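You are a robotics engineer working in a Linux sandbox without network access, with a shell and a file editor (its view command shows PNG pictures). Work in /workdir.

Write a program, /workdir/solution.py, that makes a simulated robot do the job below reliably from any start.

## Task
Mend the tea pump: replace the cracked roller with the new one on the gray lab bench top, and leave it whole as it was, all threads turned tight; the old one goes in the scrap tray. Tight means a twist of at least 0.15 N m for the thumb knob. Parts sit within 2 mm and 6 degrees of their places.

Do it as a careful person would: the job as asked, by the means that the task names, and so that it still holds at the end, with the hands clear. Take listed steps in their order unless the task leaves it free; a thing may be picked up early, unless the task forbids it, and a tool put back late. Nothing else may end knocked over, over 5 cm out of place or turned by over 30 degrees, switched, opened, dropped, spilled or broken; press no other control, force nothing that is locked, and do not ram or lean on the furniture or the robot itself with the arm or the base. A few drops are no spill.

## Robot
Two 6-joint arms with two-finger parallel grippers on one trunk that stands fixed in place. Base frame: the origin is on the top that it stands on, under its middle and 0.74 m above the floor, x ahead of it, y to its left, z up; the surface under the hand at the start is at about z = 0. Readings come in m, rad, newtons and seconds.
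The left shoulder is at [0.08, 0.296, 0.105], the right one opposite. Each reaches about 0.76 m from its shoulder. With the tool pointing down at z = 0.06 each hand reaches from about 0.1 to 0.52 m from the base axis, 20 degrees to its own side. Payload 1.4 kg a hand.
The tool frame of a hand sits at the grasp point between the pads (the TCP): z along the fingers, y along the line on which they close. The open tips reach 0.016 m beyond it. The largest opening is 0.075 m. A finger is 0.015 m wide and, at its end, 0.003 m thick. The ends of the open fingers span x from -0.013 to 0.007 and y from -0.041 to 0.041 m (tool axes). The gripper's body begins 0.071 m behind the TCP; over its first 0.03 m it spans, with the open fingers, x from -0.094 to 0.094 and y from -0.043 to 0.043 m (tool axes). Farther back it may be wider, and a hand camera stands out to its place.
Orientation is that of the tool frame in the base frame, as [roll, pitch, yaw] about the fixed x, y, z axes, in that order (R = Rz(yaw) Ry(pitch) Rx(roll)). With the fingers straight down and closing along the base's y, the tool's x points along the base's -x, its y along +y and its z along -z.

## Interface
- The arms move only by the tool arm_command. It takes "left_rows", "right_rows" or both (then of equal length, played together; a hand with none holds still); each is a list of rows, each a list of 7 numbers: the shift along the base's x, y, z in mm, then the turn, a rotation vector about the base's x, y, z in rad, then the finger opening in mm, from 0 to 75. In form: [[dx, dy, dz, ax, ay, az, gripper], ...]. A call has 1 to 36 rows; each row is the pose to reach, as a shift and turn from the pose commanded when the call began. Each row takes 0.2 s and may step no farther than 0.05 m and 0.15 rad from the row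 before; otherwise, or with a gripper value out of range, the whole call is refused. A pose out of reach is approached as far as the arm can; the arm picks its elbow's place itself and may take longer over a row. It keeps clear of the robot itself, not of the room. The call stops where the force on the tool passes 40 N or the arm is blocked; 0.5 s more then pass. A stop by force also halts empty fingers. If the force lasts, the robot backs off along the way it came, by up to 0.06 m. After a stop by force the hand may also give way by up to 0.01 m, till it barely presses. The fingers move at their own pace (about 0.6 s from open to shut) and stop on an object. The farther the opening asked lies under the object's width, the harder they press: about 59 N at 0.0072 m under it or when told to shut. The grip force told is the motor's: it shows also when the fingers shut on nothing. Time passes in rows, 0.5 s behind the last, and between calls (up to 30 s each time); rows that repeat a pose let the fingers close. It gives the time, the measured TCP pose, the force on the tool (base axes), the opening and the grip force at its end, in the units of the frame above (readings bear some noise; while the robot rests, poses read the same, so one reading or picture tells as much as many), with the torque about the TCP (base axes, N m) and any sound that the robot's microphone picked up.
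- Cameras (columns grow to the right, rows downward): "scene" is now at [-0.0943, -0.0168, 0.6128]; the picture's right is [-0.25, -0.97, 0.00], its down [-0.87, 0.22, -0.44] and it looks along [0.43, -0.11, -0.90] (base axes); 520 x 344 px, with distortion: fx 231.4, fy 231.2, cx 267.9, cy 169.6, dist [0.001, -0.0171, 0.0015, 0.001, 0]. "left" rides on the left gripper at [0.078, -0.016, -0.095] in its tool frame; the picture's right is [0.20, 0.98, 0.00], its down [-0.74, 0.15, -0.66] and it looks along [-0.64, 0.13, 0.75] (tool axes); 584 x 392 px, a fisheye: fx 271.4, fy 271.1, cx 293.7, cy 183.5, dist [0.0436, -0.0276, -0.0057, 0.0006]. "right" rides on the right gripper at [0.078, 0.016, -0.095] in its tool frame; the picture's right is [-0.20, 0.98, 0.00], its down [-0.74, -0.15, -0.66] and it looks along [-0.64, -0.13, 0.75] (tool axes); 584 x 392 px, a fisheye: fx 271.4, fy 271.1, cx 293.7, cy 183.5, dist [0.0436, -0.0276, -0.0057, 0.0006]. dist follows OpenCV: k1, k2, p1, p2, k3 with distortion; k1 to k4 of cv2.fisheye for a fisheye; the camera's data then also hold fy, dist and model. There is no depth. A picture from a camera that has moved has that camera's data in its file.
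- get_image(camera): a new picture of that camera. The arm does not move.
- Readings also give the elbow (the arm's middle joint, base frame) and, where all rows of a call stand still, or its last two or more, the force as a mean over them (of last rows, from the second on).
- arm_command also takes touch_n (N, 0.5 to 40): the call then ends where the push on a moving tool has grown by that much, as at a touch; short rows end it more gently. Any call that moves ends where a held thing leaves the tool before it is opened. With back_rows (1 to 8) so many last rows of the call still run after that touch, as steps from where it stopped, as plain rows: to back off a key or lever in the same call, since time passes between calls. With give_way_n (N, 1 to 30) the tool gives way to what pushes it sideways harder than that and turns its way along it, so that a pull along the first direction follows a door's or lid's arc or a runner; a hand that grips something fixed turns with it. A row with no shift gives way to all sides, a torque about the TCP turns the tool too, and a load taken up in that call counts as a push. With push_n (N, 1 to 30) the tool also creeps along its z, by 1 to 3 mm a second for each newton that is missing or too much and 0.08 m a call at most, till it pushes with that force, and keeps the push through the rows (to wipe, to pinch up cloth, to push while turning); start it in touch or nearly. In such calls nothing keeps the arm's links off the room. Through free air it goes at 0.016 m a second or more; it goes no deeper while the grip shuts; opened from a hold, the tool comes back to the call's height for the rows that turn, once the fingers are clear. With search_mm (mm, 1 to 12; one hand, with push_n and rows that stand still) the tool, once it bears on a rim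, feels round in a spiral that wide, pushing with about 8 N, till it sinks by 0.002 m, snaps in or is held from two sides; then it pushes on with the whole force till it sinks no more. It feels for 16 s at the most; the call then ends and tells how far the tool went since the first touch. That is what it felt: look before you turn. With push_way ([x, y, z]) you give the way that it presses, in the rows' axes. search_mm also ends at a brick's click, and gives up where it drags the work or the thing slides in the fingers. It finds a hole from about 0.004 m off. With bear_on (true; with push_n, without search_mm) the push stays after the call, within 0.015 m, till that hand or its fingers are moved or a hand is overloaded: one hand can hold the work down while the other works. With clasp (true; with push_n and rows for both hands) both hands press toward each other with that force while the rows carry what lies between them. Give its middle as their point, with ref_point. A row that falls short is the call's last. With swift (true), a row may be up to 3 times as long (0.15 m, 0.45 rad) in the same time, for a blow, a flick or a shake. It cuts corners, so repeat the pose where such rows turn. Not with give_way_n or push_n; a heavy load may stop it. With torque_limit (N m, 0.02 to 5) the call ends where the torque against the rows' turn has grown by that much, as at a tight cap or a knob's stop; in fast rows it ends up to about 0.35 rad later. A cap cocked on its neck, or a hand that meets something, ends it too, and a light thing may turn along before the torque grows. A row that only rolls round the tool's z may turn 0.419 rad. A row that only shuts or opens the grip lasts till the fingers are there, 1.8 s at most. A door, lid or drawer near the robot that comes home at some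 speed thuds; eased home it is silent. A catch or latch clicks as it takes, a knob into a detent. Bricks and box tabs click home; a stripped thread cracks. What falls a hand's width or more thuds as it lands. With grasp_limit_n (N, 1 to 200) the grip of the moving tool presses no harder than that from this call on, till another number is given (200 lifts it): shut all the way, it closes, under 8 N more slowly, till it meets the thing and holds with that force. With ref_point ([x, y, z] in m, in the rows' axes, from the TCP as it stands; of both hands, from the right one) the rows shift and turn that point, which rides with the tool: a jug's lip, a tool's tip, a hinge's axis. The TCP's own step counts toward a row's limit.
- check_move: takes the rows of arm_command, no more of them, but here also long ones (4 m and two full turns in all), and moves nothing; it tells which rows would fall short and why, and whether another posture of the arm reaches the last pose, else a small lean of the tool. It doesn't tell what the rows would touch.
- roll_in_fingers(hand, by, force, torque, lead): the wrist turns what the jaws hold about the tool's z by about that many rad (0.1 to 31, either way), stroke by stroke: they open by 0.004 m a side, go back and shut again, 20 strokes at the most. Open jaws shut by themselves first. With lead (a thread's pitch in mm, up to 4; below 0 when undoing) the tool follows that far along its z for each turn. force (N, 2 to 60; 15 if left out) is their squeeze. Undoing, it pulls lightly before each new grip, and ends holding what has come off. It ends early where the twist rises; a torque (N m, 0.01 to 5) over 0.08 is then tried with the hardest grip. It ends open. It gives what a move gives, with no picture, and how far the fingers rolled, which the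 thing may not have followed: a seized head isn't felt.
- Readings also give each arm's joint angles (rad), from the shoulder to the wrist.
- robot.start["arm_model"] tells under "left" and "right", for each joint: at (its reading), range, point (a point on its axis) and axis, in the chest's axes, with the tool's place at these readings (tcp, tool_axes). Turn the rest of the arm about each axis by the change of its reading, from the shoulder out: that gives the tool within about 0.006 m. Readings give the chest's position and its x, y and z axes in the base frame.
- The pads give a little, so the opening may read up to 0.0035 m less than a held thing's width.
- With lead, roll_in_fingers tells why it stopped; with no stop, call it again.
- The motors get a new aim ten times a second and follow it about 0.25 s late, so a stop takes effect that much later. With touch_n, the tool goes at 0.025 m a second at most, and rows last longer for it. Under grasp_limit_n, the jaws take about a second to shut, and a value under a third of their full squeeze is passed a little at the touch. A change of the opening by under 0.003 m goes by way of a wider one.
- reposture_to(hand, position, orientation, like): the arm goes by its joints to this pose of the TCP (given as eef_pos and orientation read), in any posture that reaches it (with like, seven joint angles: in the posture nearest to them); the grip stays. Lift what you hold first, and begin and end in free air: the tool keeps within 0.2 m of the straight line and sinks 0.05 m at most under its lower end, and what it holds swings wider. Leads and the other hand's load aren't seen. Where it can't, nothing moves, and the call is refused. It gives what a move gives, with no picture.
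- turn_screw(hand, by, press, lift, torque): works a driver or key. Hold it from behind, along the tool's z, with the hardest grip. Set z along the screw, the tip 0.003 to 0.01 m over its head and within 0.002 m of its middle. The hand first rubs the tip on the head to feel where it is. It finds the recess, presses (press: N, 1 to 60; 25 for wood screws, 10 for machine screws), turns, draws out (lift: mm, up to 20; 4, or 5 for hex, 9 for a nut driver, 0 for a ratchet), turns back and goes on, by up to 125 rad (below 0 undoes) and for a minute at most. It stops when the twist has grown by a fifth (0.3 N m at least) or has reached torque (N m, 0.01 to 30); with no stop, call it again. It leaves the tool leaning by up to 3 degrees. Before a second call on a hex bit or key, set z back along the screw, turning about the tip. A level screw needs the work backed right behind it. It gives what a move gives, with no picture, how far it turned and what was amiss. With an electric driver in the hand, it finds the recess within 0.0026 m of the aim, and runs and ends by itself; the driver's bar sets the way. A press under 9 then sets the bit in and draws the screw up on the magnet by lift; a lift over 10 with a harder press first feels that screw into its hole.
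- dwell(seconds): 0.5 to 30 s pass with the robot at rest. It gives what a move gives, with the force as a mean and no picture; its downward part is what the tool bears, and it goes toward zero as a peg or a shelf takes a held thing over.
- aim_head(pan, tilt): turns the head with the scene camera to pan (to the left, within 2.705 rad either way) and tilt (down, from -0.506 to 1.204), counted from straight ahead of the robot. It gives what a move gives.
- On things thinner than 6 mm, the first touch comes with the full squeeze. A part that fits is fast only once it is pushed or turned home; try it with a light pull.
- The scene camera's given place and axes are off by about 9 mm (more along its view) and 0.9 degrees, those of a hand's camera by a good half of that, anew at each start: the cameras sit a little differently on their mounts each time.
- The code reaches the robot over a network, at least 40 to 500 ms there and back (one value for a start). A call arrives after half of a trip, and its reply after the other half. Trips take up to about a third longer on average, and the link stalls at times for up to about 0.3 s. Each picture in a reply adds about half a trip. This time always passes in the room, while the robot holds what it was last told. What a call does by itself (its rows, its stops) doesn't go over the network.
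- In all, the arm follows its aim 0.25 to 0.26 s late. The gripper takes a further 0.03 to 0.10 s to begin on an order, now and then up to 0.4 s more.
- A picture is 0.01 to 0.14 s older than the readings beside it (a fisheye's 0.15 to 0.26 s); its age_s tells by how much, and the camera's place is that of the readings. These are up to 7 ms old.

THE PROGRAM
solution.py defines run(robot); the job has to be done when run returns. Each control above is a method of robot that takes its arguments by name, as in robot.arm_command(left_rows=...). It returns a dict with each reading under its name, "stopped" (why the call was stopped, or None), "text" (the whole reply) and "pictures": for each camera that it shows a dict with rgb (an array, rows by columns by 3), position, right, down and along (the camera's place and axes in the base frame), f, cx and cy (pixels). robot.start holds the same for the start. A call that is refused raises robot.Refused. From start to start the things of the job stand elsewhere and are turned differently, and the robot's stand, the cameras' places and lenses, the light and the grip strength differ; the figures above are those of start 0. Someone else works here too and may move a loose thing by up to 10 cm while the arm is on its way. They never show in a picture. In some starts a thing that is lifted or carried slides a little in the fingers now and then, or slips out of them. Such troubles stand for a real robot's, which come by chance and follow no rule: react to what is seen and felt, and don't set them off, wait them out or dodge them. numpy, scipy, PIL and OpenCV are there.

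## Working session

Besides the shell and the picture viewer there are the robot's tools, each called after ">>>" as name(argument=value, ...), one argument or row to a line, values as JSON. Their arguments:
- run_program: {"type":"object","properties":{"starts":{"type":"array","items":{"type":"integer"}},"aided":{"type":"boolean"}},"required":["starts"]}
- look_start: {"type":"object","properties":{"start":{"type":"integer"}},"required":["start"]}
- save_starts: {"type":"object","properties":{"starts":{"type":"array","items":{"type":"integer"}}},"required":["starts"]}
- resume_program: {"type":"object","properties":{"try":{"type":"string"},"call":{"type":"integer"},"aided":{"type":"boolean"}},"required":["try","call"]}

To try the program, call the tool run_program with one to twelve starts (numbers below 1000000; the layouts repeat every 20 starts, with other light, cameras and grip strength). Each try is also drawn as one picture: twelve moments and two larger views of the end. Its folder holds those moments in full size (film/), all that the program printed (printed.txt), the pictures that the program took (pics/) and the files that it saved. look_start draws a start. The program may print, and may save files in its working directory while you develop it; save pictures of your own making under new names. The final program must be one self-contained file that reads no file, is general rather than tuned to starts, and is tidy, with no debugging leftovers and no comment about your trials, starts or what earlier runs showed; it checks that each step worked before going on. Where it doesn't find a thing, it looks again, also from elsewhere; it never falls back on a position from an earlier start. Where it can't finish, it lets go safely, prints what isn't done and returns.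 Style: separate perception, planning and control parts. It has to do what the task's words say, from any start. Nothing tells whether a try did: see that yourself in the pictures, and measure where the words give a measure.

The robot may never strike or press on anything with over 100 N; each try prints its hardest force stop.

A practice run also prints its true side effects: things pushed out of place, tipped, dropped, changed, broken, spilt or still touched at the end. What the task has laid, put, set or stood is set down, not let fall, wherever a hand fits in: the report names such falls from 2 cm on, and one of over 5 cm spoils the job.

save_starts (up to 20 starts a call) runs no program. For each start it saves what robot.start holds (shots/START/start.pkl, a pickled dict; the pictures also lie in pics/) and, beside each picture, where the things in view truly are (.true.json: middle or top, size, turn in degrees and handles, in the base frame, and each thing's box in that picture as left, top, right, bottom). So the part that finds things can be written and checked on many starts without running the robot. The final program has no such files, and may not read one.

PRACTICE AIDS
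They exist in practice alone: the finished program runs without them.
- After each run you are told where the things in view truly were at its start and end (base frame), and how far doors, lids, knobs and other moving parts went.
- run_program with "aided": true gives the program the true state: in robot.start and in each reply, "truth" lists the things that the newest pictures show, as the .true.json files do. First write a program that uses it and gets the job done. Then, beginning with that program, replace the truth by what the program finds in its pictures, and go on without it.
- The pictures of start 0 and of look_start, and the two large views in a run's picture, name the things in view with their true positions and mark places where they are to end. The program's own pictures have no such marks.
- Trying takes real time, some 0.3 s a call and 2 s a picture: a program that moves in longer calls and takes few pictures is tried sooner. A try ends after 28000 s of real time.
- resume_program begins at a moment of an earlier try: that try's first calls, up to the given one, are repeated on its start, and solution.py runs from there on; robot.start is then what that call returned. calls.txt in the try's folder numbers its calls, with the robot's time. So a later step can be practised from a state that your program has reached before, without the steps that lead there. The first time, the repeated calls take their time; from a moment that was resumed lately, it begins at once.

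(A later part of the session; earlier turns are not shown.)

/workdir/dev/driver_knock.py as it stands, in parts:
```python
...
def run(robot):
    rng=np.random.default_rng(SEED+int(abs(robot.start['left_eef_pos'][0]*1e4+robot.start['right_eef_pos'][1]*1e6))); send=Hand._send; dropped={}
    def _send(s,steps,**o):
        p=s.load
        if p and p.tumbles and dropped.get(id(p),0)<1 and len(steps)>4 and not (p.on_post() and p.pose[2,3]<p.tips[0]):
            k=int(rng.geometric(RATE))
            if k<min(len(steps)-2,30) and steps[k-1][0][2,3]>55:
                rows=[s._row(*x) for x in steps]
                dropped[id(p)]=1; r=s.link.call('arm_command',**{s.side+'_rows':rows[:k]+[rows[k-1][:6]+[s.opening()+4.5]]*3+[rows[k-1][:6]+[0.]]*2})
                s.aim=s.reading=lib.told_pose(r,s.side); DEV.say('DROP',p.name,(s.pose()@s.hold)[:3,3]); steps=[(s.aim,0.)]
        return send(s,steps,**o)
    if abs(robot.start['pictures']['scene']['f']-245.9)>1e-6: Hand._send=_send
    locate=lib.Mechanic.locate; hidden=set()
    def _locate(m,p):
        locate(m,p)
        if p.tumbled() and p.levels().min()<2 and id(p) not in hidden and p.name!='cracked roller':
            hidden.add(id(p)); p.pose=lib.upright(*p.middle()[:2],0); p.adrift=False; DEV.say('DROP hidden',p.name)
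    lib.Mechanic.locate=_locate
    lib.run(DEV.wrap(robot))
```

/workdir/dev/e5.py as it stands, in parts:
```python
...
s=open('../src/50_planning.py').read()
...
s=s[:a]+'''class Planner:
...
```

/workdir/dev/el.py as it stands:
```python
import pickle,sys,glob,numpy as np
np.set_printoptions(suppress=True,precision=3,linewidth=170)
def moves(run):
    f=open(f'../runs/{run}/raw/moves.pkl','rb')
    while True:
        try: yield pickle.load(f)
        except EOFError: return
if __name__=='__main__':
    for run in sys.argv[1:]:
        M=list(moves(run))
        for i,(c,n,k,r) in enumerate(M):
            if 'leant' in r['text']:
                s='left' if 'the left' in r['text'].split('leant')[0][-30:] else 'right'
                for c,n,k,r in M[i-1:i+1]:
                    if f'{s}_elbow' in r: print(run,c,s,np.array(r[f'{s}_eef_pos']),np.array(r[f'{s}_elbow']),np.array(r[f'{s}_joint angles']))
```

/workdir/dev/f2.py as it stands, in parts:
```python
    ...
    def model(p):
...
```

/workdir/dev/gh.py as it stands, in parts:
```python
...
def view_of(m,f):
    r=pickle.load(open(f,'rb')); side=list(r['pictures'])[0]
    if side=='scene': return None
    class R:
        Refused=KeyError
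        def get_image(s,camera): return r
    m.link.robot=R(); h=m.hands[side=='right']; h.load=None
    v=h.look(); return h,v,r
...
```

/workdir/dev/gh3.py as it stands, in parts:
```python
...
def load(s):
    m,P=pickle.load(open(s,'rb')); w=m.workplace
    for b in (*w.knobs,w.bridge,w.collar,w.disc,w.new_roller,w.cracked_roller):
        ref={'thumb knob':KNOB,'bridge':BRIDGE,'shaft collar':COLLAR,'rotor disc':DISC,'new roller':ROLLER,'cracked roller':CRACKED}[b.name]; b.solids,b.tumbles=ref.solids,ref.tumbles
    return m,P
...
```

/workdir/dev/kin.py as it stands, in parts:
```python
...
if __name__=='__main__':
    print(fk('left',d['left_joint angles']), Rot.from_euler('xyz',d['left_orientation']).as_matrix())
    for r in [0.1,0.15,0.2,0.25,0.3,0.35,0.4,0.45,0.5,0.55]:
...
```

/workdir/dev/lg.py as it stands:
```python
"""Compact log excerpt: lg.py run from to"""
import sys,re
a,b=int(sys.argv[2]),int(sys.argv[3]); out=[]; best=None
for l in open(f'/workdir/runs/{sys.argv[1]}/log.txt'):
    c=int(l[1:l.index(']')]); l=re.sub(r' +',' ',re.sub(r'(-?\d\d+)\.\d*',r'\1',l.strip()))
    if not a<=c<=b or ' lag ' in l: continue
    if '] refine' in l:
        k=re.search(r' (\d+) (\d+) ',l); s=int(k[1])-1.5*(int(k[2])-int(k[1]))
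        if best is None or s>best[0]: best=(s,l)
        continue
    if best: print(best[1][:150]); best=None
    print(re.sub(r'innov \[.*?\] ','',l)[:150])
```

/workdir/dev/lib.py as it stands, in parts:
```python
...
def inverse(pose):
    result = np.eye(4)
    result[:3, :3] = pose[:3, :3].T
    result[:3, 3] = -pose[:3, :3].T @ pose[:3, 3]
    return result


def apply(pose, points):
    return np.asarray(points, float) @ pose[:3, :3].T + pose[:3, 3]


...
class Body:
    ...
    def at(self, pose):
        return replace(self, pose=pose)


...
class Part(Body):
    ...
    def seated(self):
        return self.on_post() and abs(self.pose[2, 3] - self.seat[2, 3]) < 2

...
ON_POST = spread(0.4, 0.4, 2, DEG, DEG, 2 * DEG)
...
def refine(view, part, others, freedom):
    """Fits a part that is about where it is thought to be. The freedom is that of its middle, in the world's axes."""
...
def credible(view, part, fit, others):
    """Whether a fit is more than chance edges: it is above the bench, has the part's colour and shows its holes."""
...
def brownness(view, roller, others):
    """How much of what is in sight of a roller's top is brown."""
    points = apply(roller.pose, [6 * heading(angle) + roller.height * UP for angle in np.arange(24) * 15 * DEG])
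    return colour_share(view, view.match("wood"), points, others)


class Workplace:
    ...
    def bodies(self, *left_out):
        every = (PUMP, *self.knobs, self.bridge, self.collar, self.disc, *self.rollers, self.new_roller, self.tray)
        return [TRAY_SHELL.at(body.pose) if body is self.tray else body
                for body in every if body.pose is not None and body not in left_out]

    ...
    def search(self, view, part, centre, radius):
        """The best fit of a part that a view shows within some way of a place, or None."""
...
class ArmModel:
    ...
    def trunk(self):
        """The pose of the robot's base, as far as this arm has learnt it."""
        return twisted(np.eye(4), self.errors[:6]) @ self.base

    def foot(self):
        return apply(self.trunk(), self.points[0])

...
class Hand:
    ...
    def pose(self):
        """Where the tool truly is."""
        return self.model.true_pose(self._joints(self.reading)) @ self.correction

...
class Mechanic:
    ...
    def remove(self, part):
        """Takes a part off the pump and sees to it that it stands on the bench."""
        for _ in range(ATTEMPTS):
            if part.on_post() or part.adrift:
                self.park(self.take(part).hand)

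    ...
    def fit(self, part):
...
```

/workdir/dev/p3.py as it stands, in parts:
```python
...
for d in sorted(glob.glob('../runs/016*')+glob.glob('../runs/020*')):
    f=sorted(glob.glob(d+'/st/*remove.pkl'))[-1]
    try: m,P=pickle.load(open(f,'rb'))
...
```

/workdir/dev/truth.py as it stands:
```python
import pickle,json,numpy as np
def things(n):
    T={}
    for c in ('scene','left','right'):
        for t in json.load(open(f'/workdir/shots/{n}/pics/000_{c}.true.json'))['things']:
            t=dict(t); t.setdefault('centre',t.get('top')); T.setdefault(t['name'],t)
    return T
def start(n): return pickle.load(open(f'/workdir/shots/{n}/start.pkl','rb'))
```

View /workdir/runs/035_start164/film.png

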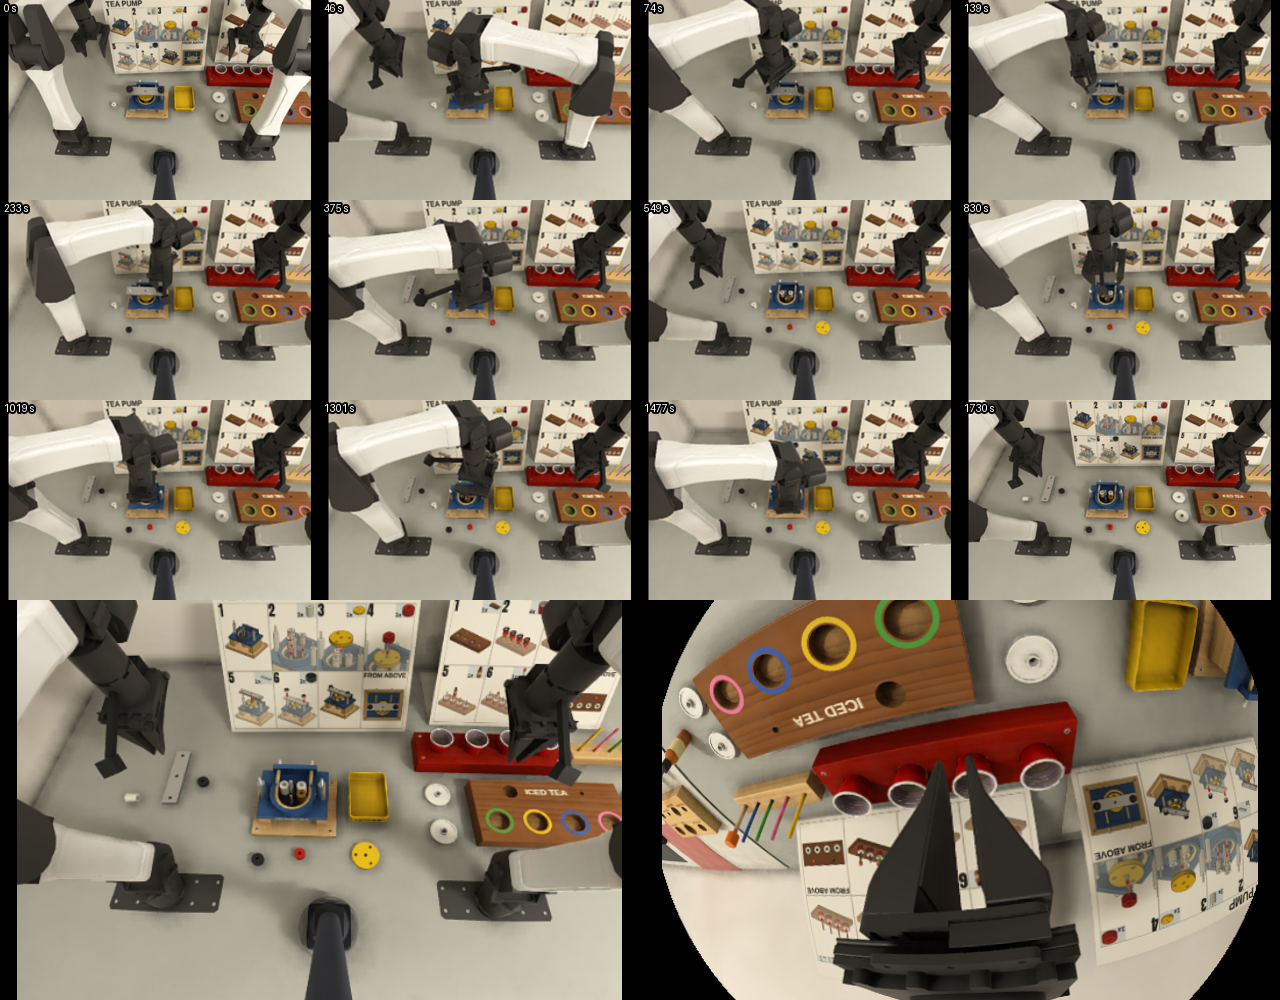

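```bash
cd /workdir && python dev/lg.py 035_start164 184 350 | grep -v "\] hold\|\] look\|settled\|TEXT arm_command stops so far: [0-9]*\(, the hardest at [0-9]* N\)*$\|check_move" | cut -c1-135 | awk '/refine/{n++; last=$0; next} {if(last!=""){print last" (x"n")"; last=""; n=0}; print}' | head -70
```

```text
[184] DROP cracked roller [-15 -10 143]
[185] MISHAP the cracked roller left the fingers
[192] refine scrap tray 114 118 0.0 [ 32 -150 12] 90 0.04 TRUE [ 31 -150 13] -89 0 (x2)
[192] plan cracked roller ('right', 210, 0, (0, 0)) 5.61
[199] refine cracked roller 30 40 0.0 [ -4.69 -114 7.55] -87 87 TRUE [-19 0. 77] -90 0 (x3)
[199] plan cracked roller ('left', 45, 8, (0, 0)) 6.79
[207] refine cracked roller 31 39 0.0 [-48 68 21] 90 89 TRUE [-19 0. 77] -90 0 (x3)
[212] took cracked roller 17 [-1.64 -0. -0.86]
[214] wider 0.28 0.5 [-1.68 -1.92 -3.39 -0.48 0.84 -0.98]
[214] release [ 48 144 0. 0. 0. -180] 4.41
[215] TEXT arm_command stops so far: 1, the hardest at 46 N | stopped in row 2 (left hand): the force on the tool passed its limit at 4
[215] MISHAP the cracked roller left the fingers
[234] refine scrap tray 114 121 0.0 [ 32 -150 12] 90 0.05 TRUE [ 31 -150 13] -89 0 (x7)
[234] plan cracked roller ('left', 225, 0, (0, 0)) 5.01
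[242] refine cracked roller 22 27 1.0 [ 0.39 -8.13 80] -176 91 TRUE [-19 0. 77] -90 0 (x3)
[242] plan cracked roller ('left', 45, 8, (0, 0)) 5.17
[249] refine cracked roller 17 21 0.0 [-18 -0.1 108] -0.0 0.09 TRUE [-19 0. 77] -90 0 (x3)
[249] plan cracked roller ('left', 45, 0, (0, 0)) 8.49
[256] refine cracked roller 29 40 0.0 [-48 67 21] 90 89 TRUE [-19 0. 77] -90 0 (x3)
[256] plan cracked roller ('left', 225, 0, (0, 0)) 8.79
[263] refine cracked roller 18 23 0.0 [ 3.34 -10 79] -152 92 TRUE [-19 0. 77] -90 0 (x3)
[267] took cracked roller 17 [-0.73 0. -0.82]
[269] wider 0.41 0.3 [-6.63 -6.39 3.17 -0.38 0.45 -0.12]
[269] release [ 16 208 0. 0. -0. 90] 5.18
[270] TEXT arm_command stops so far: 2, the hardest at 53 N | stopped in row 2 (left hand): the force on the tool passed its limit at 5
[270] MISHAP the cracked roller left the fingers
[287] refine scrap tray 116 119 0.0 [ 32 -150 12] 90 0.04 TRUE [ 31 -150 13] -89 0 (x6)
[287] plan cracked roller ('left', 225, 0, (0, 0)) 5.17
[296] refine cracked roller 39 51 0.0 [ -17 -168 16 ] 0.02 91 TRUE [-19 0. 77] -90 0 (x3)
[299] took cracked roller 17 [-0.51 0. 0.14]
[301] wider 0.44 0.34 [ 4.85 4.62 -0.34 2.61 -2.75 -0.13]
[301] release [ 15 207 0.31 0.07 2.22 89] 5.19
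[302] TEXT arm_command stops so far: 3, the hardest at 53 N | stopped in row 3 (left hand): the force on the tool passed its limit at 4
[302] MISHAP the left hand was stopped: stopped in row 3 (left hand): the force on the tool passed its limit at 40 N (the readings are 
[303] TEXT arm_command stops so far: 4, the hardest at 53 N | stopped in row 15 (left hand): the force on the tool passed its limit at 
[303] MISHAP the left hand was stopped: stopped in row 15 (left hand): the force on the tool passed its limit at 44 N (the readings are
[304] TEXT arm_command stops so far: 5, the hardest at 53 N | stopped in row 15 (left hand): the force on the tool passed its limit at 
[304] MISHAP the cracked roller left the fingers
[308] ===== scrapping the cracked roller ['scrapping the cracked roller'] 1532 cpu 824
[308] plan new roller ('left', 345, 0, (0, 0)) 0.59
[308] plan new roller ('left', 345, 0, (0, 0)) 0.59
[315] refine new roller 62 85 0.46 [-10 137 11] 0.1 0.04 TRUE [-10 137 12] -163 0 (x3)
[318] took new roller 16 [-0.47 -0. -0.9 ]
[320] wider 0.72 0.72 [-0.1 0.07 0. -0.05 0.23 0.04]
[320] release [ -19 0. 65 -0. -0. -135] 0.62
[321] TEXT arm_command heard: thud | stops so far: 5, the hardest at 53 N
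[321] DROP new roller [-17 110 143]
[322] MISHAP the new roller left the fingers
[326] refine new roller 73 85 0.73 [142 37 15] -122 77 TRUE [ 9. 16 77] -90 0 (x1)
[326] plan new roller ('left', 0, 0, (0, 0)) 17
[328] refine new roller 54 59 0.0 [149 33 9.12] 57 89 TRUE [ 9. 16 77] -90 0 (x1)
[328] plan new roller ('left', 270, 0, (0, 0)) 21
[335] refine new roller 49 59 0.0 [149 34 9.16] 56 90 TRUE [ 9. 16 77] -90 0 (x3)
[336] took new roller 16 [-0.24 0. -3.72]
[338] release [ 16 340 8.95 -83 -39 -39] 6.33
[344] down 1.0 [ 15 339 9.19] [1.1 0.5 2.8]
[344] down 4.0 [ 15 339 9.19] [1.1 0.5 2.8]
[348] refine new roller 59 59 0.0 [ 17 349 9.13] 179 89 TRUE [-10 137 12] -163 0 (x1)
[348] plan new roller ('left', 270, -38, (0, 0)) -3.78
[349] TEXT arm_command the left forearm leant on something, up to 42 N | stops so far: 6, the hardest at 53 N | stopped in row 17 (left
[349] MISHAP the left hand was stopped: stopped in row 17 (left hand): the arm was blocked; the commanded pose is now the measured one
```

```bash
cd /workdir && python - <<'E'
import glob,re
for f in sorted(glob.glob('runs/*/log.txt')):
    L=open(f).read().split('\n'); lastdrop=-9; took=0
    for l in L:
        if not l.startswith('['): continue
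        c=int(l[1:l.index(']')])
        if '] DROP' in l and 'hidden' not in l: lastdrop=c
        if '] took' in l: took=c
        if 'left the tool' in l: row=re.search(r'row (\d+)',l)[1]; rc=c
        if 'MISHAP' in l and 'left the fingers' in l and c-lastdrop>2:
            print(f[5:-8],c,'+%d'%(c-took),l.split('the ')[1][:14], 'row',row if rc==c else '-')
E
grep "refine cracked roller" runs/035_start164/log.txt | awk -F'[][]' '{split($4,a," "); if (a[1]<-17 && a[1]>-21 && a[2]<2 && a[2]>-2 && a[3]<80 && a[3]>74) print}' | cut -c1-80 | head -12
```

```text
013_start18 273 +1 bridge left  row 10
020_start17 56 +6 thumb knob lef row 4
020_start8 112 +16 bridge left  row 4
024_start106 279 +3 bridge left  row 9
033_start147 141 +1 bridge left  row 10
035_start160 209 +4 bridge left  row 11
035_start161 258 +1 bridge left  row 11
035_start161 276 +3 bridge left  row 11
035_start161 288 +1 bridge left  row 12
035_start164 215 +3 cracked roller row -
035_start164 270 +3 cracked roller row -
035_start164 304 +5 cracked roller row -
035_start166 233 +5 new roller lef row 27
[189] refine cracked roller 20 45 0.69 [-19.06   0.02  76.15] -0.0 0.11 TRUE [-1
[196] refine cracked roller 16 32 0.44 [-19.01  -0.02  76.94] 0.0 0.05 TRUE [-19
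[196] refine cracked roller 16 34 0.56 [-18.87  -0.07  78.68] -0.0 0.16 TRUE [-1
[205] refine cracked roller 19 42 0.69 [-18.92   0.02  78.05] -0.0 0.15 TRUE [-1
[223] refine cracked roller 26 48 0.69 [-19.26   0.16  76.05] -0.01 0.2 TRUE [-1
[223] refine cracked roller 21 46 0.0 [-20.08  -0.52  78.66] -28.0 89.66 TRUE [-
[231] refine cracked roller 21 47 0.45 [-19.26  -0.03  76.08] -0.0 0.32 TRUE [-1
[274] refine cracked roller 20 47 0.42 [-19.15  -0.11  76.59] -0.0 0.2 TRUE [-19
[276] refine cracked roller 19 44 0.18 [-19.02   0.14  76.95] 0.0 0.11 TRUE [-19
[282] refine cracked roller 19 46 0.9 [-19.13  -0.05  77.17] -0.0 0.02 TRUE [-19
[284] refine cracked roller 19 46 0.7 [-19.15   0.12  75.65] -0.0 0.26 TRUE [-19
[291] refine cracked roller 17 38 0.73 [-18.96   0.    76.73] -0.0 0.07 TRUE [-1
```

```bash
cd /workdir/dev && cat > wl.py <<'E'
from lib import *
import pickle,glob,re
from el import moves
runs={}
for d in sorted(glob.glob('../runs/0[23]*')):
    if glob.glob(d+'/st/*remove.pkl'): runs.setdefault(int(d.split('start')[1])%20,[]).append(d)
ims=[]
for L in sorted(runs):
    d=runs[L][-1]; m,P=pickle.load(open(sorted(glob.glob(d+'/st/*remove.pkl'))[0],'rb')); w=m.workplace
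    c=apply(inverse(m.hands[0].model.trunk()),w.cells); sel=w.bare&(c[...,0]>150)&(c[...,0]<400)
    E=np.array([[r['left_elbow'][1],r['left_joint angles'][1],r['left_eef_pos'][1],-r['right_elbow'][1],r['right_joint angles'][1]] for dd in runs[L][-3:] for _,_,_,r in moves(dd[8:]) if 'left_elbow' in r])
    print(L,d[8:],'bare to y',round(c[sel][:,1].max()),'grid',round(c[...,1].max()),'max elbow y',E[:,0].max(),'min j2',E[:,1].min(),'max hand y',E[:,2].max(),'| right',E[:,3].max(),E[:,4].min())
    im=np.dstack([w.bare*200+w.known*55,w.bare*200,np.where(w.bare,200,w.clutter)]).astype(np.uint8)
    for h in m.hands:
        p=((h.model.foot()[:2]+560)/4).astype(int); cv2.circle(im,tuple(map(int,p)),12,(0,255,0),1)
    im=np.ascontiguousarray(im.transpose(1,0,2)[::-1,::-1]); cv2.putText(im,str(L),(5,20),0,0.7,(0,255,255),2); ims.append(im)
while len(ims)%5: ims.append(ims[0]*0)
cv2.imwrite('/tmp/m.png',np.vstack([np.hstack(ims[i:i+5]) for i in range(0,len(ims),5)]))
E
python wl.py
```

```text
0 035_start160 bare to y 489 grid 489 max elbow y 0.3002 min j2 -0.264 max hand y 0.3463 | right 0.3841 -0.346
1 035_start161 bare to y 430 grid 432 max elbow y 0.3941 min j2 -0.501 max hand y 0.3032 | right 0.3379 -0.274
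2 035_start162 bare to y 409 grid 442 max elbow y 0.3001 min j2 -0.279 max hand y 0.3166 | right 0.3938 -0.59
3 033_start143 bare to y 444 grid 542 max elbow y 0.3018 min j2 -0.262 max hand y 0.3157 | right 0.3161 -0.276
4 035_start164 bare to y 634 grid 637 max elbow y 0.386 min j2 -0.339 max hand y 0.4338 | right 0.322 -0.309
5 033_start145 bare to y 588 grid 598 max elbow y 0.317 min j2 -0.265 max hand y 0.2992 | right 0.322 -0.372
6 035_start166 bare to y 585 grid 588 max elbow y 0.345 min j2 -0.307 max hand y 0.375 | right 0.315 -0.262
7 033_start147 bare to y 436 grid 440 max elbow y 0.3119 min j2 -0.278 max hand y 0.3019 | right 0.3488 -0.417
8 035_start168 bare to y 535 grid 537 max elbow y 0.333 min j2 -0.337 max hand y 0.3052 | right 0.3122 -0.361
9 033_start149 bare to y 506 grid 539 max elbow y 0.3201 min j2 -0.297 max hand y 0.306 | right 0.3249 -0.284
10 035_start170 bare to y 628 grid 634 max elbow y 0.3712 min j2 -0.421 max hand y 0.3155 | right 0.301 -0.279
11 025_start131 bare to y 485 grid 486 max elbow y 0.3561 min j2 -0.349 max hand y 0.3063 | right 0.348 -0.372
12 035_start172 bare to y 483 grid 485 max elbow y 0.3579 min j2 -0.305 max hand y 0.3631 | right 0.363 -0.616
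13 035_start213 bare to y 587 grid 643 max elbow y 0.3089 min j2 -0.274 max hand y 0.3332 | right 0.3011 -0.258
14 033_start154 bare to y 534 grid 538 max elbow y 0.3119 min j2 -0.326 max hand y 0.3055 | right 0.3739 -0.38
15 035_start175 bare to y 637 grid 640 max elbow y 0.4088 min j2 -0.583 max hand y 0.5342 | right 0.3012 -0.264
16 033_start156 bare to y 632 grid 638 max elbow y 0.3261 min j2 -0.319 max hand y 0.4048 | right 0.3011 -0.332
17 035_start177 bare to y 636 grid 638 max elbow y 0.3682 min j2 -0.552 max hand y 0.3683 | right 0.3021 -0.314
18 033_start158 bare to y 498 grid 540 max elbow y 0.3219 min j2 -0.346 max hand y 0.3171 | right 0.3899 -0.431
19 035_start179 bare to y 636 grid 643 max elbow y 0.425 min j2 -0.436 max hand y 0.4187 | right 0.354 -0.291
```

View /tmp/m.png

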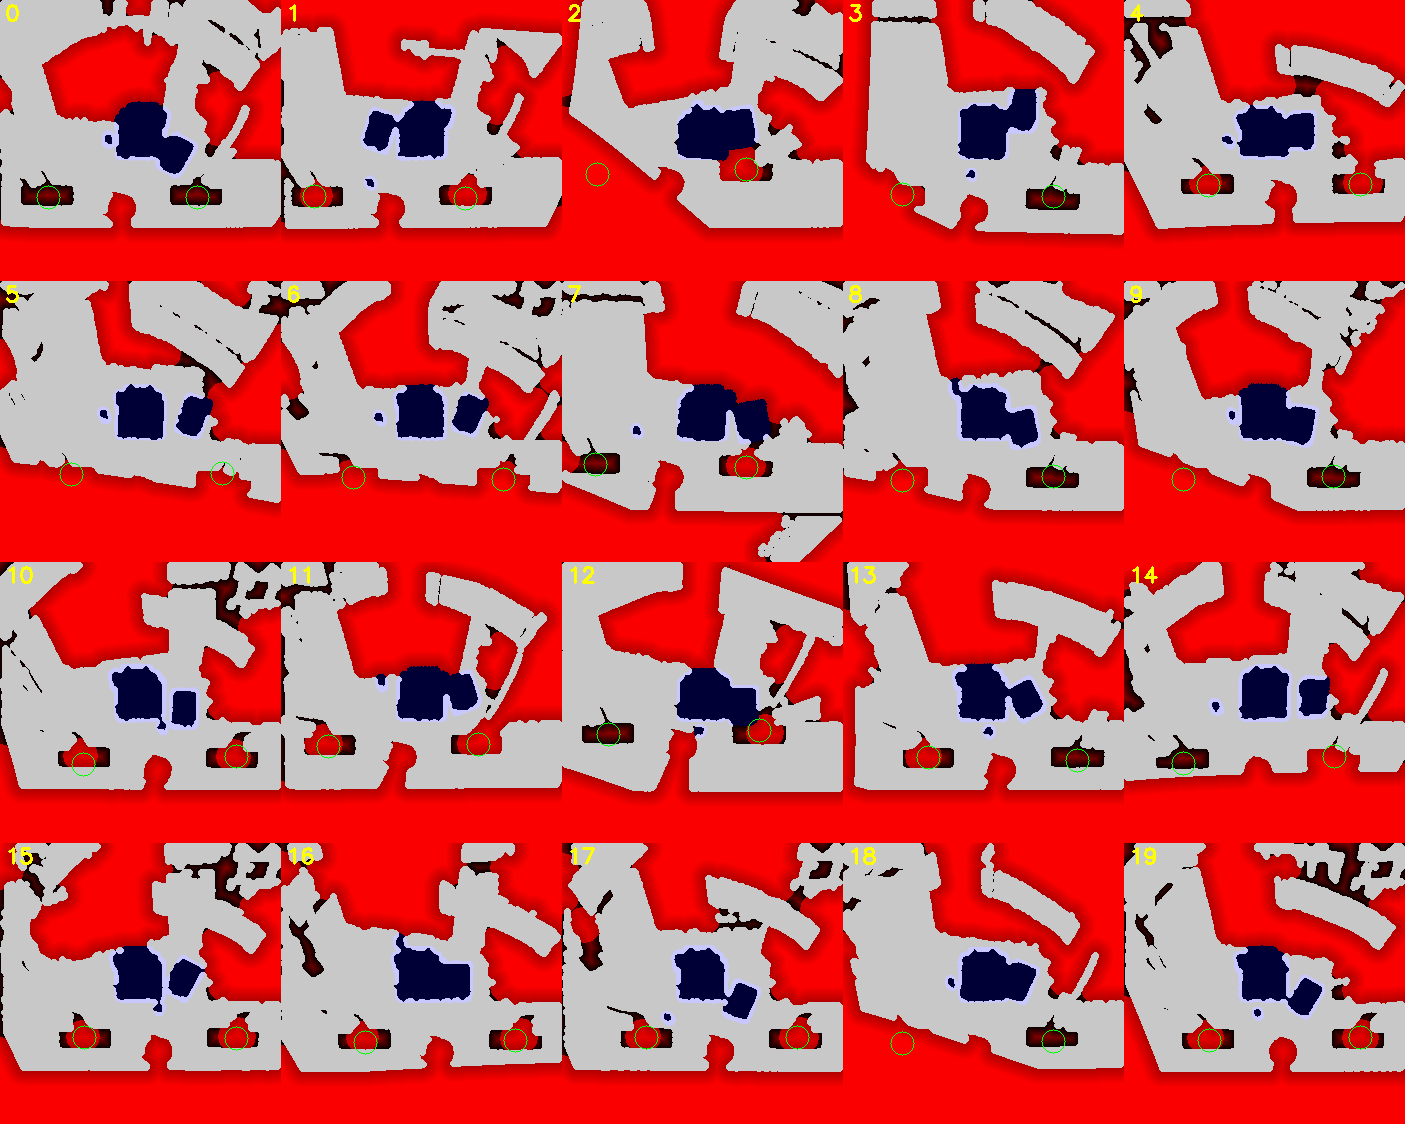

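```bash
cd /workdir/dev && cat oor.py; cat fake2.py | head -50; python lg.py 035_start177 205 232 | grep -v "\] hold\|\] look\|settled" | cut -c1-260 | head -24; grep "^\[30[1-4]\]" ../runs/035_start177/log.txt | cut -c1-330
```

```text
from lib import *
import pickle,sys,traceback
DEV.quiet=True; Hand.may_go=lambda s,g:True
def check(h,poses,tag):
    bad=[]
    for i,p in enumerate(poses):
        j=h.model.solve(p@inverse(h.correction)); t=twist_between(p,h.model.true_pose(j)@h.correction)
        if np.linalg.norm(t[:3])>10 or np.linalg.norm(t[3:])>0.3: bad.append((i,p,j,t))
    print(tag,h.side,'foot',h.model.foot()[:2],len(poses),'bad',[b[0] for b in bad])
    for i,p,j,t in bad[:1]+bad[len(bad)//2:][:1]: print('   ',i,p[:3,3],'z',p[:3,2],'roll',round(h.model.roll(p),2),'j',j,'miss',t)
def way(h,goal):
    goals=[*h._way_over(goal),goal]; return [x for a,b in zip((h.aimed_pose(),*goals),goals) for x in between(a,b,30,TURN_STEP)]
if __name__=='__main__':
  for run,c in (('155',379),('142',120),('152',234),('152',477)):
    m,P=pickle.load(open(f'../runs/033_start{run}/st/{c:04d}_mishap.pkl','rb')); w=m.workplace
    if run=='155': print(m.hands[0].model.low,m.hands[0].model.high)
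    for h in m.hands:
        if h.resting: continue
        print(run,c,h.side,h.load and h.load.name,h.pose()[:3,3],h.pose()[:3,2],h.value('joint angles')[JOINTS])
        if h.load: q=m.planner.release(h,m.planner.parking(h)); check(h,way(h,raised(q,50)@inverse(h.hold)),'park')
        else: check(h,way(h,h.rest_pose()),'rest')
"""Offline dry run of the planner on saved survey states."""
from lib import *
from truth import *
import time,sys,glob
for n in map(int,sys.argv[1:]):
    m,P=pickle.load(open(sorted(glob.glob(f'../runs/*_start{n}/st/*survey.pkl'))[-1],'rb')); w=m.workplace; DEV.quiet=True; w.guess_heights()
    t=time.time(); out=[]
    L=[t for t in json.load(open(f'/workdir/shots/{n}/pics/000_scene.true.json'))['things'] if t['name']=='leaflet']; worst=[]
    def leaf(h,tool,p):
        pts=apply(tool,np.vstack([hand_skin(p.gape), apply(upright(*ROLL_AXIS, h.model.roll(tool)), WRIST_SKIN)]))+P
        d=[]
        for t in L:
            q=apply(inverse(upright(*(np.array(t['centre'][:2])*1000),0,t['yaw']*DEG)),pts); s=np.array(t['size'])*1000
            if s[0]<s[1]: q=q[:,[1,0,2]]
            d.append(np.max([np.abs(q[:,0])-210,(np.abs(q[:,1])-96.5*(1-q[:,2]/265))*0.94,q[:,2]-265],axis=0).min())
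        worst.append(min(d+[999]))
    def go(p,goal):
        g=m.planner.grasp(p,goal)
        if g is None: out.append(p.name+' NONE'); return
        h=g.hand
        for o in m.hands: o.resting=o is not h
        h.load=p; h.hold=inverse(g.tool(p))@p.pose
        q=m.planner.parking(h) if goal is None else m.planner.release(h,[(0,x) for x in fitting_poses(p,goal)])
        out.append(f"{p.name.split()[-1][:3]}:{h.side[0]}{round(wrap(g.yaw+yaw_of(p.pose))/DEG)}"+(f"/{round(g.lean/DEG)}" if g.lean else '')+(' NOREL' if q is None else f"({q[0,3]:.0f},{q[1,3]:.0f})" if goal is None else ''))
        leaf(h,g.tool(p),p)
        if q is not None: p.pose=q; leaf(h,q@inverse(h.hold),p)
        h.load=None
    for p in [*w.knobs,w.bridge,w.collar,w.disc]: go(p,None)
    go(w.rollers[0],upright(*w.tray.pose[:2,3],4)); w.new_roller.seat=w.rollers[0].seat
    for p in [w.new_roller,w.disc,w.collar,w.bridge,*w.knobs]: go(p,p.seat)
    print(n,P[:2],round(time.time()-t),' '.join(out),np.sort(worst)[:3].round(),flush=True)
[205] MISHAP the new roller is not where it was
[209] refine new roller 58 58 0.0 [-211 72 8.86] 92 90 TRUE [-211 72 9.] -87 90
[210] TEXT check_move left hand would fall short: row 8, 9, 10, 11 (row 8: the arm would meet the robot's body; short by 0.016 m and 0.0 rad; no clear
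[211] TEXT check_move left hand would fall short: row 8, 9, 10, 11 (row 8: the arm would meet the robot's body; short by 0.024 m and 0.0 rad; no clear
[212] TEXT check_move right hand would fall short: row 7, 8, 9, 10, 11, 12 (row 7: the arm would meet the other arm; short by 0.049 m and 0.052 rad; n
[213] TEXT check_move left hand would fall short: row 8, 9, 10, 11 (row 8: the arm would meet the robot's body; short by 0.015 m and 0.0 rad; no clear
[214] TEXT check_move left hand would fall short: row 8, 9, 10, 11 (row 8: the arm would meet the robot's body; short by 0.019 m and 0.0 rad; no clear
[215] TEXT check_move right hand would fall short: row 11, 12, 13, 14, 15, 16, 17 (row 11: the arm would meet the other arm; short by 0.058 m and 0.22
[216] TEXT check_move left hand would fall short: row 8, 9, 10, 11 (row 8: the arm would meet the robot's body; short by 0.016 m and 0.017 rad; no cle
[217] TEXT check_move left hand would fall short: row 8, 9, 10, 11 (row 8: the arm would meet the robot's body; short by 0.015 m and 0.0 rad; another 
[218] TEXT check_move right hand would fall short: row 7, 8, 9, 10, 11, 12, 13 (row 7: the arm would meet the other arm; short by 0.05 m and 0.14 rad;
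[219] TEXT check_move left hand would fall short: row 8, 9, 10, 11 (row 8: the arm would meet the robot's body; short by 0.016 m and 0.017 rad; no cle
[220] TEXT check_move left hand would fall short: row 8, 9, 10, 11 (row 8: the arm would meet the robot's body; short by 0.016 m and 0.017 rad; anothe
[221] TEXT check_move left hand would fall short: row 8, 9, 10, 11 (row 8: the arm would meet the robot's body; short by 0.016 m and 0.0 rad; no clear
[222] TEXT check_move left hand would fall short: row 8, 9, 10, 11 (row 8: the arm would meet the robot's body; short by 0.029 m and 0.017 rad; no cle
[223] TEXT check_move left hand would fall short: row 8, 9, 10, 11 (row 8: the arm would meet the robot's body; short by 0.016 m and 0.035 rad; no cle
[224] TEXT check_move left hand would fall short: row 8, 9, 10, 11 (row 8: the arm would meet the robot's body; short by 0.015 m and 0.017 rad; anothe
[225] TEXT check_move left hand would fall short: row 8, 9, 10, 11 (row 8: the arm would meet the robot's body; short by 0.013 m and 0.0 rad; no clear
[226] TEXT check_move left hand would fall short: row 8, 9, 10 (row 8: the arm would meet the robot's body; short by 0.012 m and 0.0 rad; another post
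[226] plan new roller ('right', 0, 16, (0, 0)) 14
[228] TEXT arm_command right hand out of reach, approached as far as the arm can: row 24 (row 24: the arm would meet the other arm; short by 0.006 m a
[228] MISHAP the right hand was stopped: out of reach
[301]    TEXT arm_command right hand out of reach, approached as far as the arm can: row 4 (row 4: the arm would meet the robot's body; short by 0.013 m and 0.0 rad)
[301] MISHAP the right hand was stopped: out of reach
[303]       lag [-0.22 -1.18 -2.86]
[304]    TEXT arm_command right hand out of reach, approached as far as the arm can: row 2 (row 2: the arm would meet the robot's body; short by 0.024 m and 0.0 rad)
[304] MISHAP the right hand was stopped: out of reach
```

```bash
cd /workdir/dev && ls ../runs/035_start172/st | tr '\n' ' '; cat gh8.py | head -30; grep -n "def crossing" -B12 -A32 ../src/50_planning.py | grep -n DEV
```

```text
0027_survey.pkl 0061_remove.pkl 0086_mishap.pkl 0090_remove.pkl 0109_remove.pkl 0130_remove.pkl 0151_remove.pkl 0153_inspect_rollers.pkl 0174_mishap.pkl 0225_mishap.pkl 0267_mishap.pkl 0317_mishap.pkl 0359_mishap.pkl 0361_scrap.pkl 0393_fit.pkl 0426_fit.pkl 0452_fit.pkl 0479_fit.pkl 0484_mishap.pkl 0488_mishap.pkl 0497_mishap.pkl 0506_mishap.pkl 0515_mishap.pkl 0517_fit.pkl from gh3 import *
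k=int(sys.argv[1]); C=[(s,f) for s,f,n in drops() if n=='bridge']
for run in sorted(glob.glob('../runs/024*')):
    st=sorted(glob.glob(run+'/st/*')); n=lambda f:int(os.path.basename(f)[:4]); s=[x for x in st if 'inspect' in x][0]
    a=[x for x in st if 'remove' in x][2]
    C+=[(s,f) for f in sorted(glob.glob(run+'/raw/0*.pkl')) if n(a)<n(f)<n(a)+150][::7]
M=View.match
for s,f in C[k::2]:
    m,P=load(s); w=m.workplace; x=view_of(m,f)
    if not x: continue
    h,v,r=x; p=w.bridge
    T=[np.array(t['centre'])*1000-P for t in r['truth'] if t['name']=='bearing bridge']
    if not T or T[0][2]>20 or not v.sees(T[0])[0]: continue
    c=T[0]; out=[]
    for old in (1,0):
        View.match=(lambda s,c:M(s,'white' if c=='metal' else c)) if old else M
        g=w.glimpses(v,p,(c[0]+30,c[1]+30,0),150); i=[j for j,q in enumerate(g) if np.linalg.norm(q[:2,3]-c[:2])<9]
        out.append(i[0] if i else 9)
    print(*out,f[8:],flush=True)
```

```bash
cd /workdir/dev && cat > gh9.py <<'E'
from gh3 import *
n=lambda f:int(os.path.basename(f)[:4])
def stats(v,w,p,others):
    p=p.at(p.seat); fit=refine(v,p,others,ON_POST)
    return f"{fit.matched}/{fit.traced} h{fit.holes:.1f} c{int(credible(v,p,fit,others))} s{int(p.at(fit.pose).seated())} b{brownness(v,p,others):.2f}"
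for run in sorted(glob.glob('../runs/035*'))+sorted(glob.glob('../runs/033*')):
    st=sorted(glob.glob(run+'/st/*')); s=[x for x in st if 'inspect' in x]
    if not s: continue
    m,P=load(s[0]); w=m.workplace; h,v,r=view_of(m,f'{run}/raw/{n(s[0]):04d}.pkl'); p=w.cracked_roller
    out=[run[8:],'present',stats(v,w,p,w.bodies(p)),'| white',stats(v,w,w.rollers[1],w.bodies(w.rollers[1])),'| absent']
    k=0
    for f in sorted(glob.glob(run+'/raw/0*.pkl')):
        if not n(s[0])+14<n(f)<n(s[0])+70 or '164' in run: continue
        x=view_of(m,f)
        if not x: continue
        h,v,r=x
        if any('roller' in t['name'] and np.linalg.norm(np.array(t['centre'])*1000-P-(-19,0,77))<50 and t['name']!='roller' or t['name']=='roller' and np.linalg.norm((np.array(t['centre'])*1000-P)[:2]-(-19,0))<6 for t in r['truth'] if 'centre' in t): continue
        if h.pose()[2,3]>140 and h.anchored and k<2: k+=1; out.append(stats(v,w,p,w.bodies(p))+';')
    print(*out,flush=True)
E
python gh9.py 2>&1 | tail -24
```

```text
035_start168 present 39/47 h0.7 c1 s1 b1.00 | white 45/47 h0.9 c1 s1 b0.00 | absent
035_start170 present 45/48 h0.8 c1 s1 b1.00 | white 45/46 h1.0 c1 s1 b0.00 | absent
035_start172 present 45/47 h0.8 c1 s1 b1.00 | white 36/37 h0.8 c1 s1 b0.00 | absent 9/31 h0.5 c0 s1 b0.02; 15/44 h0.6 c0 s1 b0.39;
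035_start175 present 41/47 h0.7 c1 s1 b1.00 | white 44/46 h0.9 c1 s1 b0.00 | absent
035_start177 present 44/48 h0.7 c1 s1 b1.00 | white 48/48 h1.0 c1 s1 b0.00 | absent 15/41 h0.8 c0 s1 b0.00; 13/22 h1.0 c0 s1 b0.01;
035_start179 present 41/48 h0.5 c1 s1 b1.00 | white 47/47 h1.0 c1 s1 b0.00 | absent 0/0 h0.0 c0 s1 b0.00; 13/48 h0.4 c0 s1 b0.11;
035_start213 present 43/48 h0.6 c1 s1 b1.00 | white 48/48 h1.0 c1 s1 b0.00 | absent
033_start140 present 41/46 h0.6 c1 s1 b1.00 | white 35/35 h1.0 c1 s1 b0.00 | absent
Traceback (most recent call last):
  File "/workdir/dev/gh9.py", line 10, in <module>
    out=[run[8:],'present',stats(v,w,p,w.bodies(p)),'| white',stats(v,w,w.rollers[1],w.bodies(w.rollers[1])),'| absent']
                           ~~~~~^^^^^^^^^^^^^^^^^^^
  File "/workdir/dev/gh9.py", line 4, in stats
    p=p.at(p.seat); fit=refine(v,p,others,ON_POST)
                        ~~~~~~^^^^^^^^^^^^^^^^^^^^
  File "/workdir/dev/lib.py", line 781, in refine
    covariance = carried(freedom, shifted(part.pose, -part.middle()))
                                                      ~~~~~~~~~~~^^
  File "/workdir/dev/lib.py", line 336, in middle
    return apply(self.pose, self.height / 2 * UP)
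  File "/workdir/dev/lib.py", line 41, in apply
    return np.asarray(points, float) @ pose[:3, :3].T + pose[:3, 3]
                                       ~~~~^^^^^^^^
TypeError: 'NoneType' object is not subscriptable
```

```bash
cd /workdir/dev && python gh9.py 2>&1 | head -5; python - <<'E'
import cv2,numpy as np,pickle,glob
d='../runs/035_start164/raw/'
F=[f for f in sorted(glob.glob(d+'0*.pkl')) if 170<int(f[-8:-4])<200]; print([f[-8:-4] for f in F])
ims=[]
for f in F[:12]:
    r=pickle.load(open(f,'rb')); im=list(r['pictures'].values())[0]['rgb'][...,::-1]; im=np.ascontiguousarray(im[:260,90:490]); cv2.putText(im,f[-8:-4],(3,14),0,0.5,(0,255,255),1); ims.append(im)
while len(ims)%4: ims.append(ims[0]*0)
cv2.imwrite('/tmp/m.png',np.vstack([np.hstack(ims[i:i+4]) for i in range(0,len(ims),4)]))
E
```

```text
035_start160 present 33/46 h0.0 c1 s1 b1.00 | white 32/35 h0.8 c1 s1 b0.00 | absent
035_start161 present 33/46 h0.0 c1 s1 b1.00 | white 36/36 h1.0 c1 s1 b0.00 | absent 22/48 h0.4 c0 s1 b0.56; 23/48 h0.4 c0 s1 b0.54;
035_start162 present 42/48 h0.7 c1 s1 b1.00 | white 30/30 h1.0 c1 s1 b0.00 | absent 0/0 h0.0 c0 s1 b0.00;
035_start164 present 47/48 h0.9 c1 s1 b1.00 | white 43/48 h0.6 c1 s1 b0.00 | absent
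035_start166 present 43/48 h0.7 c1 s1 b1.00 | white 46/46 h1.0 c1 s1 b0.00 | absent 14/41 h0.6 c0 s1 b0.00; 12/42 h0.5 c0 s1 b0.08;
['0173', '0175', '0177', '0179', '0183', '0189', '0192', '0194', '0196', '0199']
```

View /tmp/m.png

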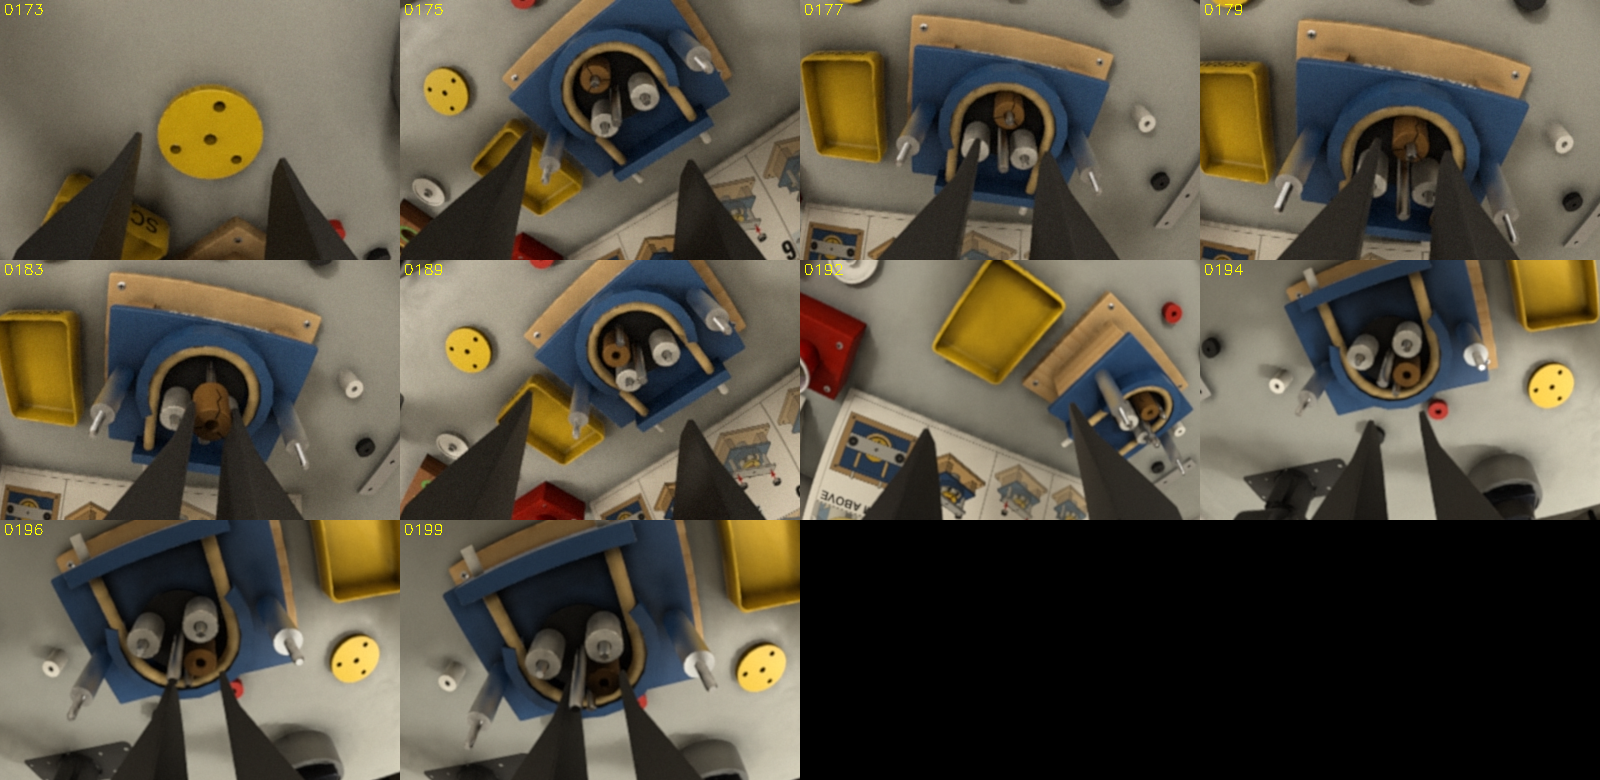

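```bash
cd /workdir/dev && grep "^\[21[2-4]\]\|^\[26[7-9]\]\|^\[30[01]\]" ../runs/035_start164/log.txt | grep "lag\|took" | cut -c1-100; python - <<'E'
import glob,re,numpy as np
v=[]
for f in glob.glob('../runs/0[23]*/log.txt'):
    L=open(f).read().split('\n')
    for i,l in enumerate(L):
        if '] took' in l:
            for k in L[i+1:i+4]:
                if ' lag ' in k: v.append((float(k.split('[')[2].strip(' ]').split()[2]),f[8:-8],l[:30])); break
v.sort(); print(len(v),v[:8],v[-3:])
E
grep -n "def take" -A14 ../src/70_job.py; grep -n "def _gaps" -A32 ../src/50_planning.py | grep DEV
```

```text
[212] took cracked roller 17.5 [-1.64 -0.   -0.86]
[213]       lag [ -1.04   5.05 -33.72]
[267] took cracked roller 17.3 [-0.73  0.   -0.82]
[268]       lag [ -0.94   0.78 -34.07]
[300]       lag [ -1.44   2.04 -33.56]
743 [(-34.07, '035_start164', '[267] took cracked roller 17.3'), (-33.72, '035_start164', '[212] took cracked roller 17.5'), (-33.56, '035_start164', '[299] took cracked roller 17.3'), (-7.17, '025_start118', '[302] took bridge 31.6 [-0.5  '), (-7.03, '024_start100', '[266] took bridge 31.7 [-0.63 '), (-6.86, '025_start127', '[130] took bridge 31.5 [-0.12 '), (-6.86, '035_start162', '[315] took bridge 31.6 [ 0.35 '), (-6.75, '033_start147', '[320] took bridge 31.6 [0.52 0')] [(2.51, '024_start103', '[65] took thumb knob 22.3 [2.5'), (2.52, '033_start152', '[159] took rotor disc 52.8 [ 0'), (2.81, '025_start131', '[204] took new roller 16.8 [ 0')]
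264:    def take(self, part, goal=None):
265-        """Takes a part off the pump or the bench. Gives the grasp."""
266-        grasp = self.reach_round(part, goal)
267-        hand, part.adrift, part.fast = grasp.hand, True, False
268-        if part.threaded and part.on_post():
269-            grasp = KnobTurner(part, grasp, 0.0).unscrew()
270-        hand.take_hold(part, grasp)
271-        hand.rise(part.pose @ inverse(hand.hold), lift_needed(part), 5)
272-        hand.look()
273-        self.planner.failures.clear()
274-        return grasp
275-
276-    def fetch(self, part, goal):
277-        """Takes a part so that it can go to a goal, first laying it down anew while it lies awkwardly."""
278-        for _ in range(ATTEMPTS):
```

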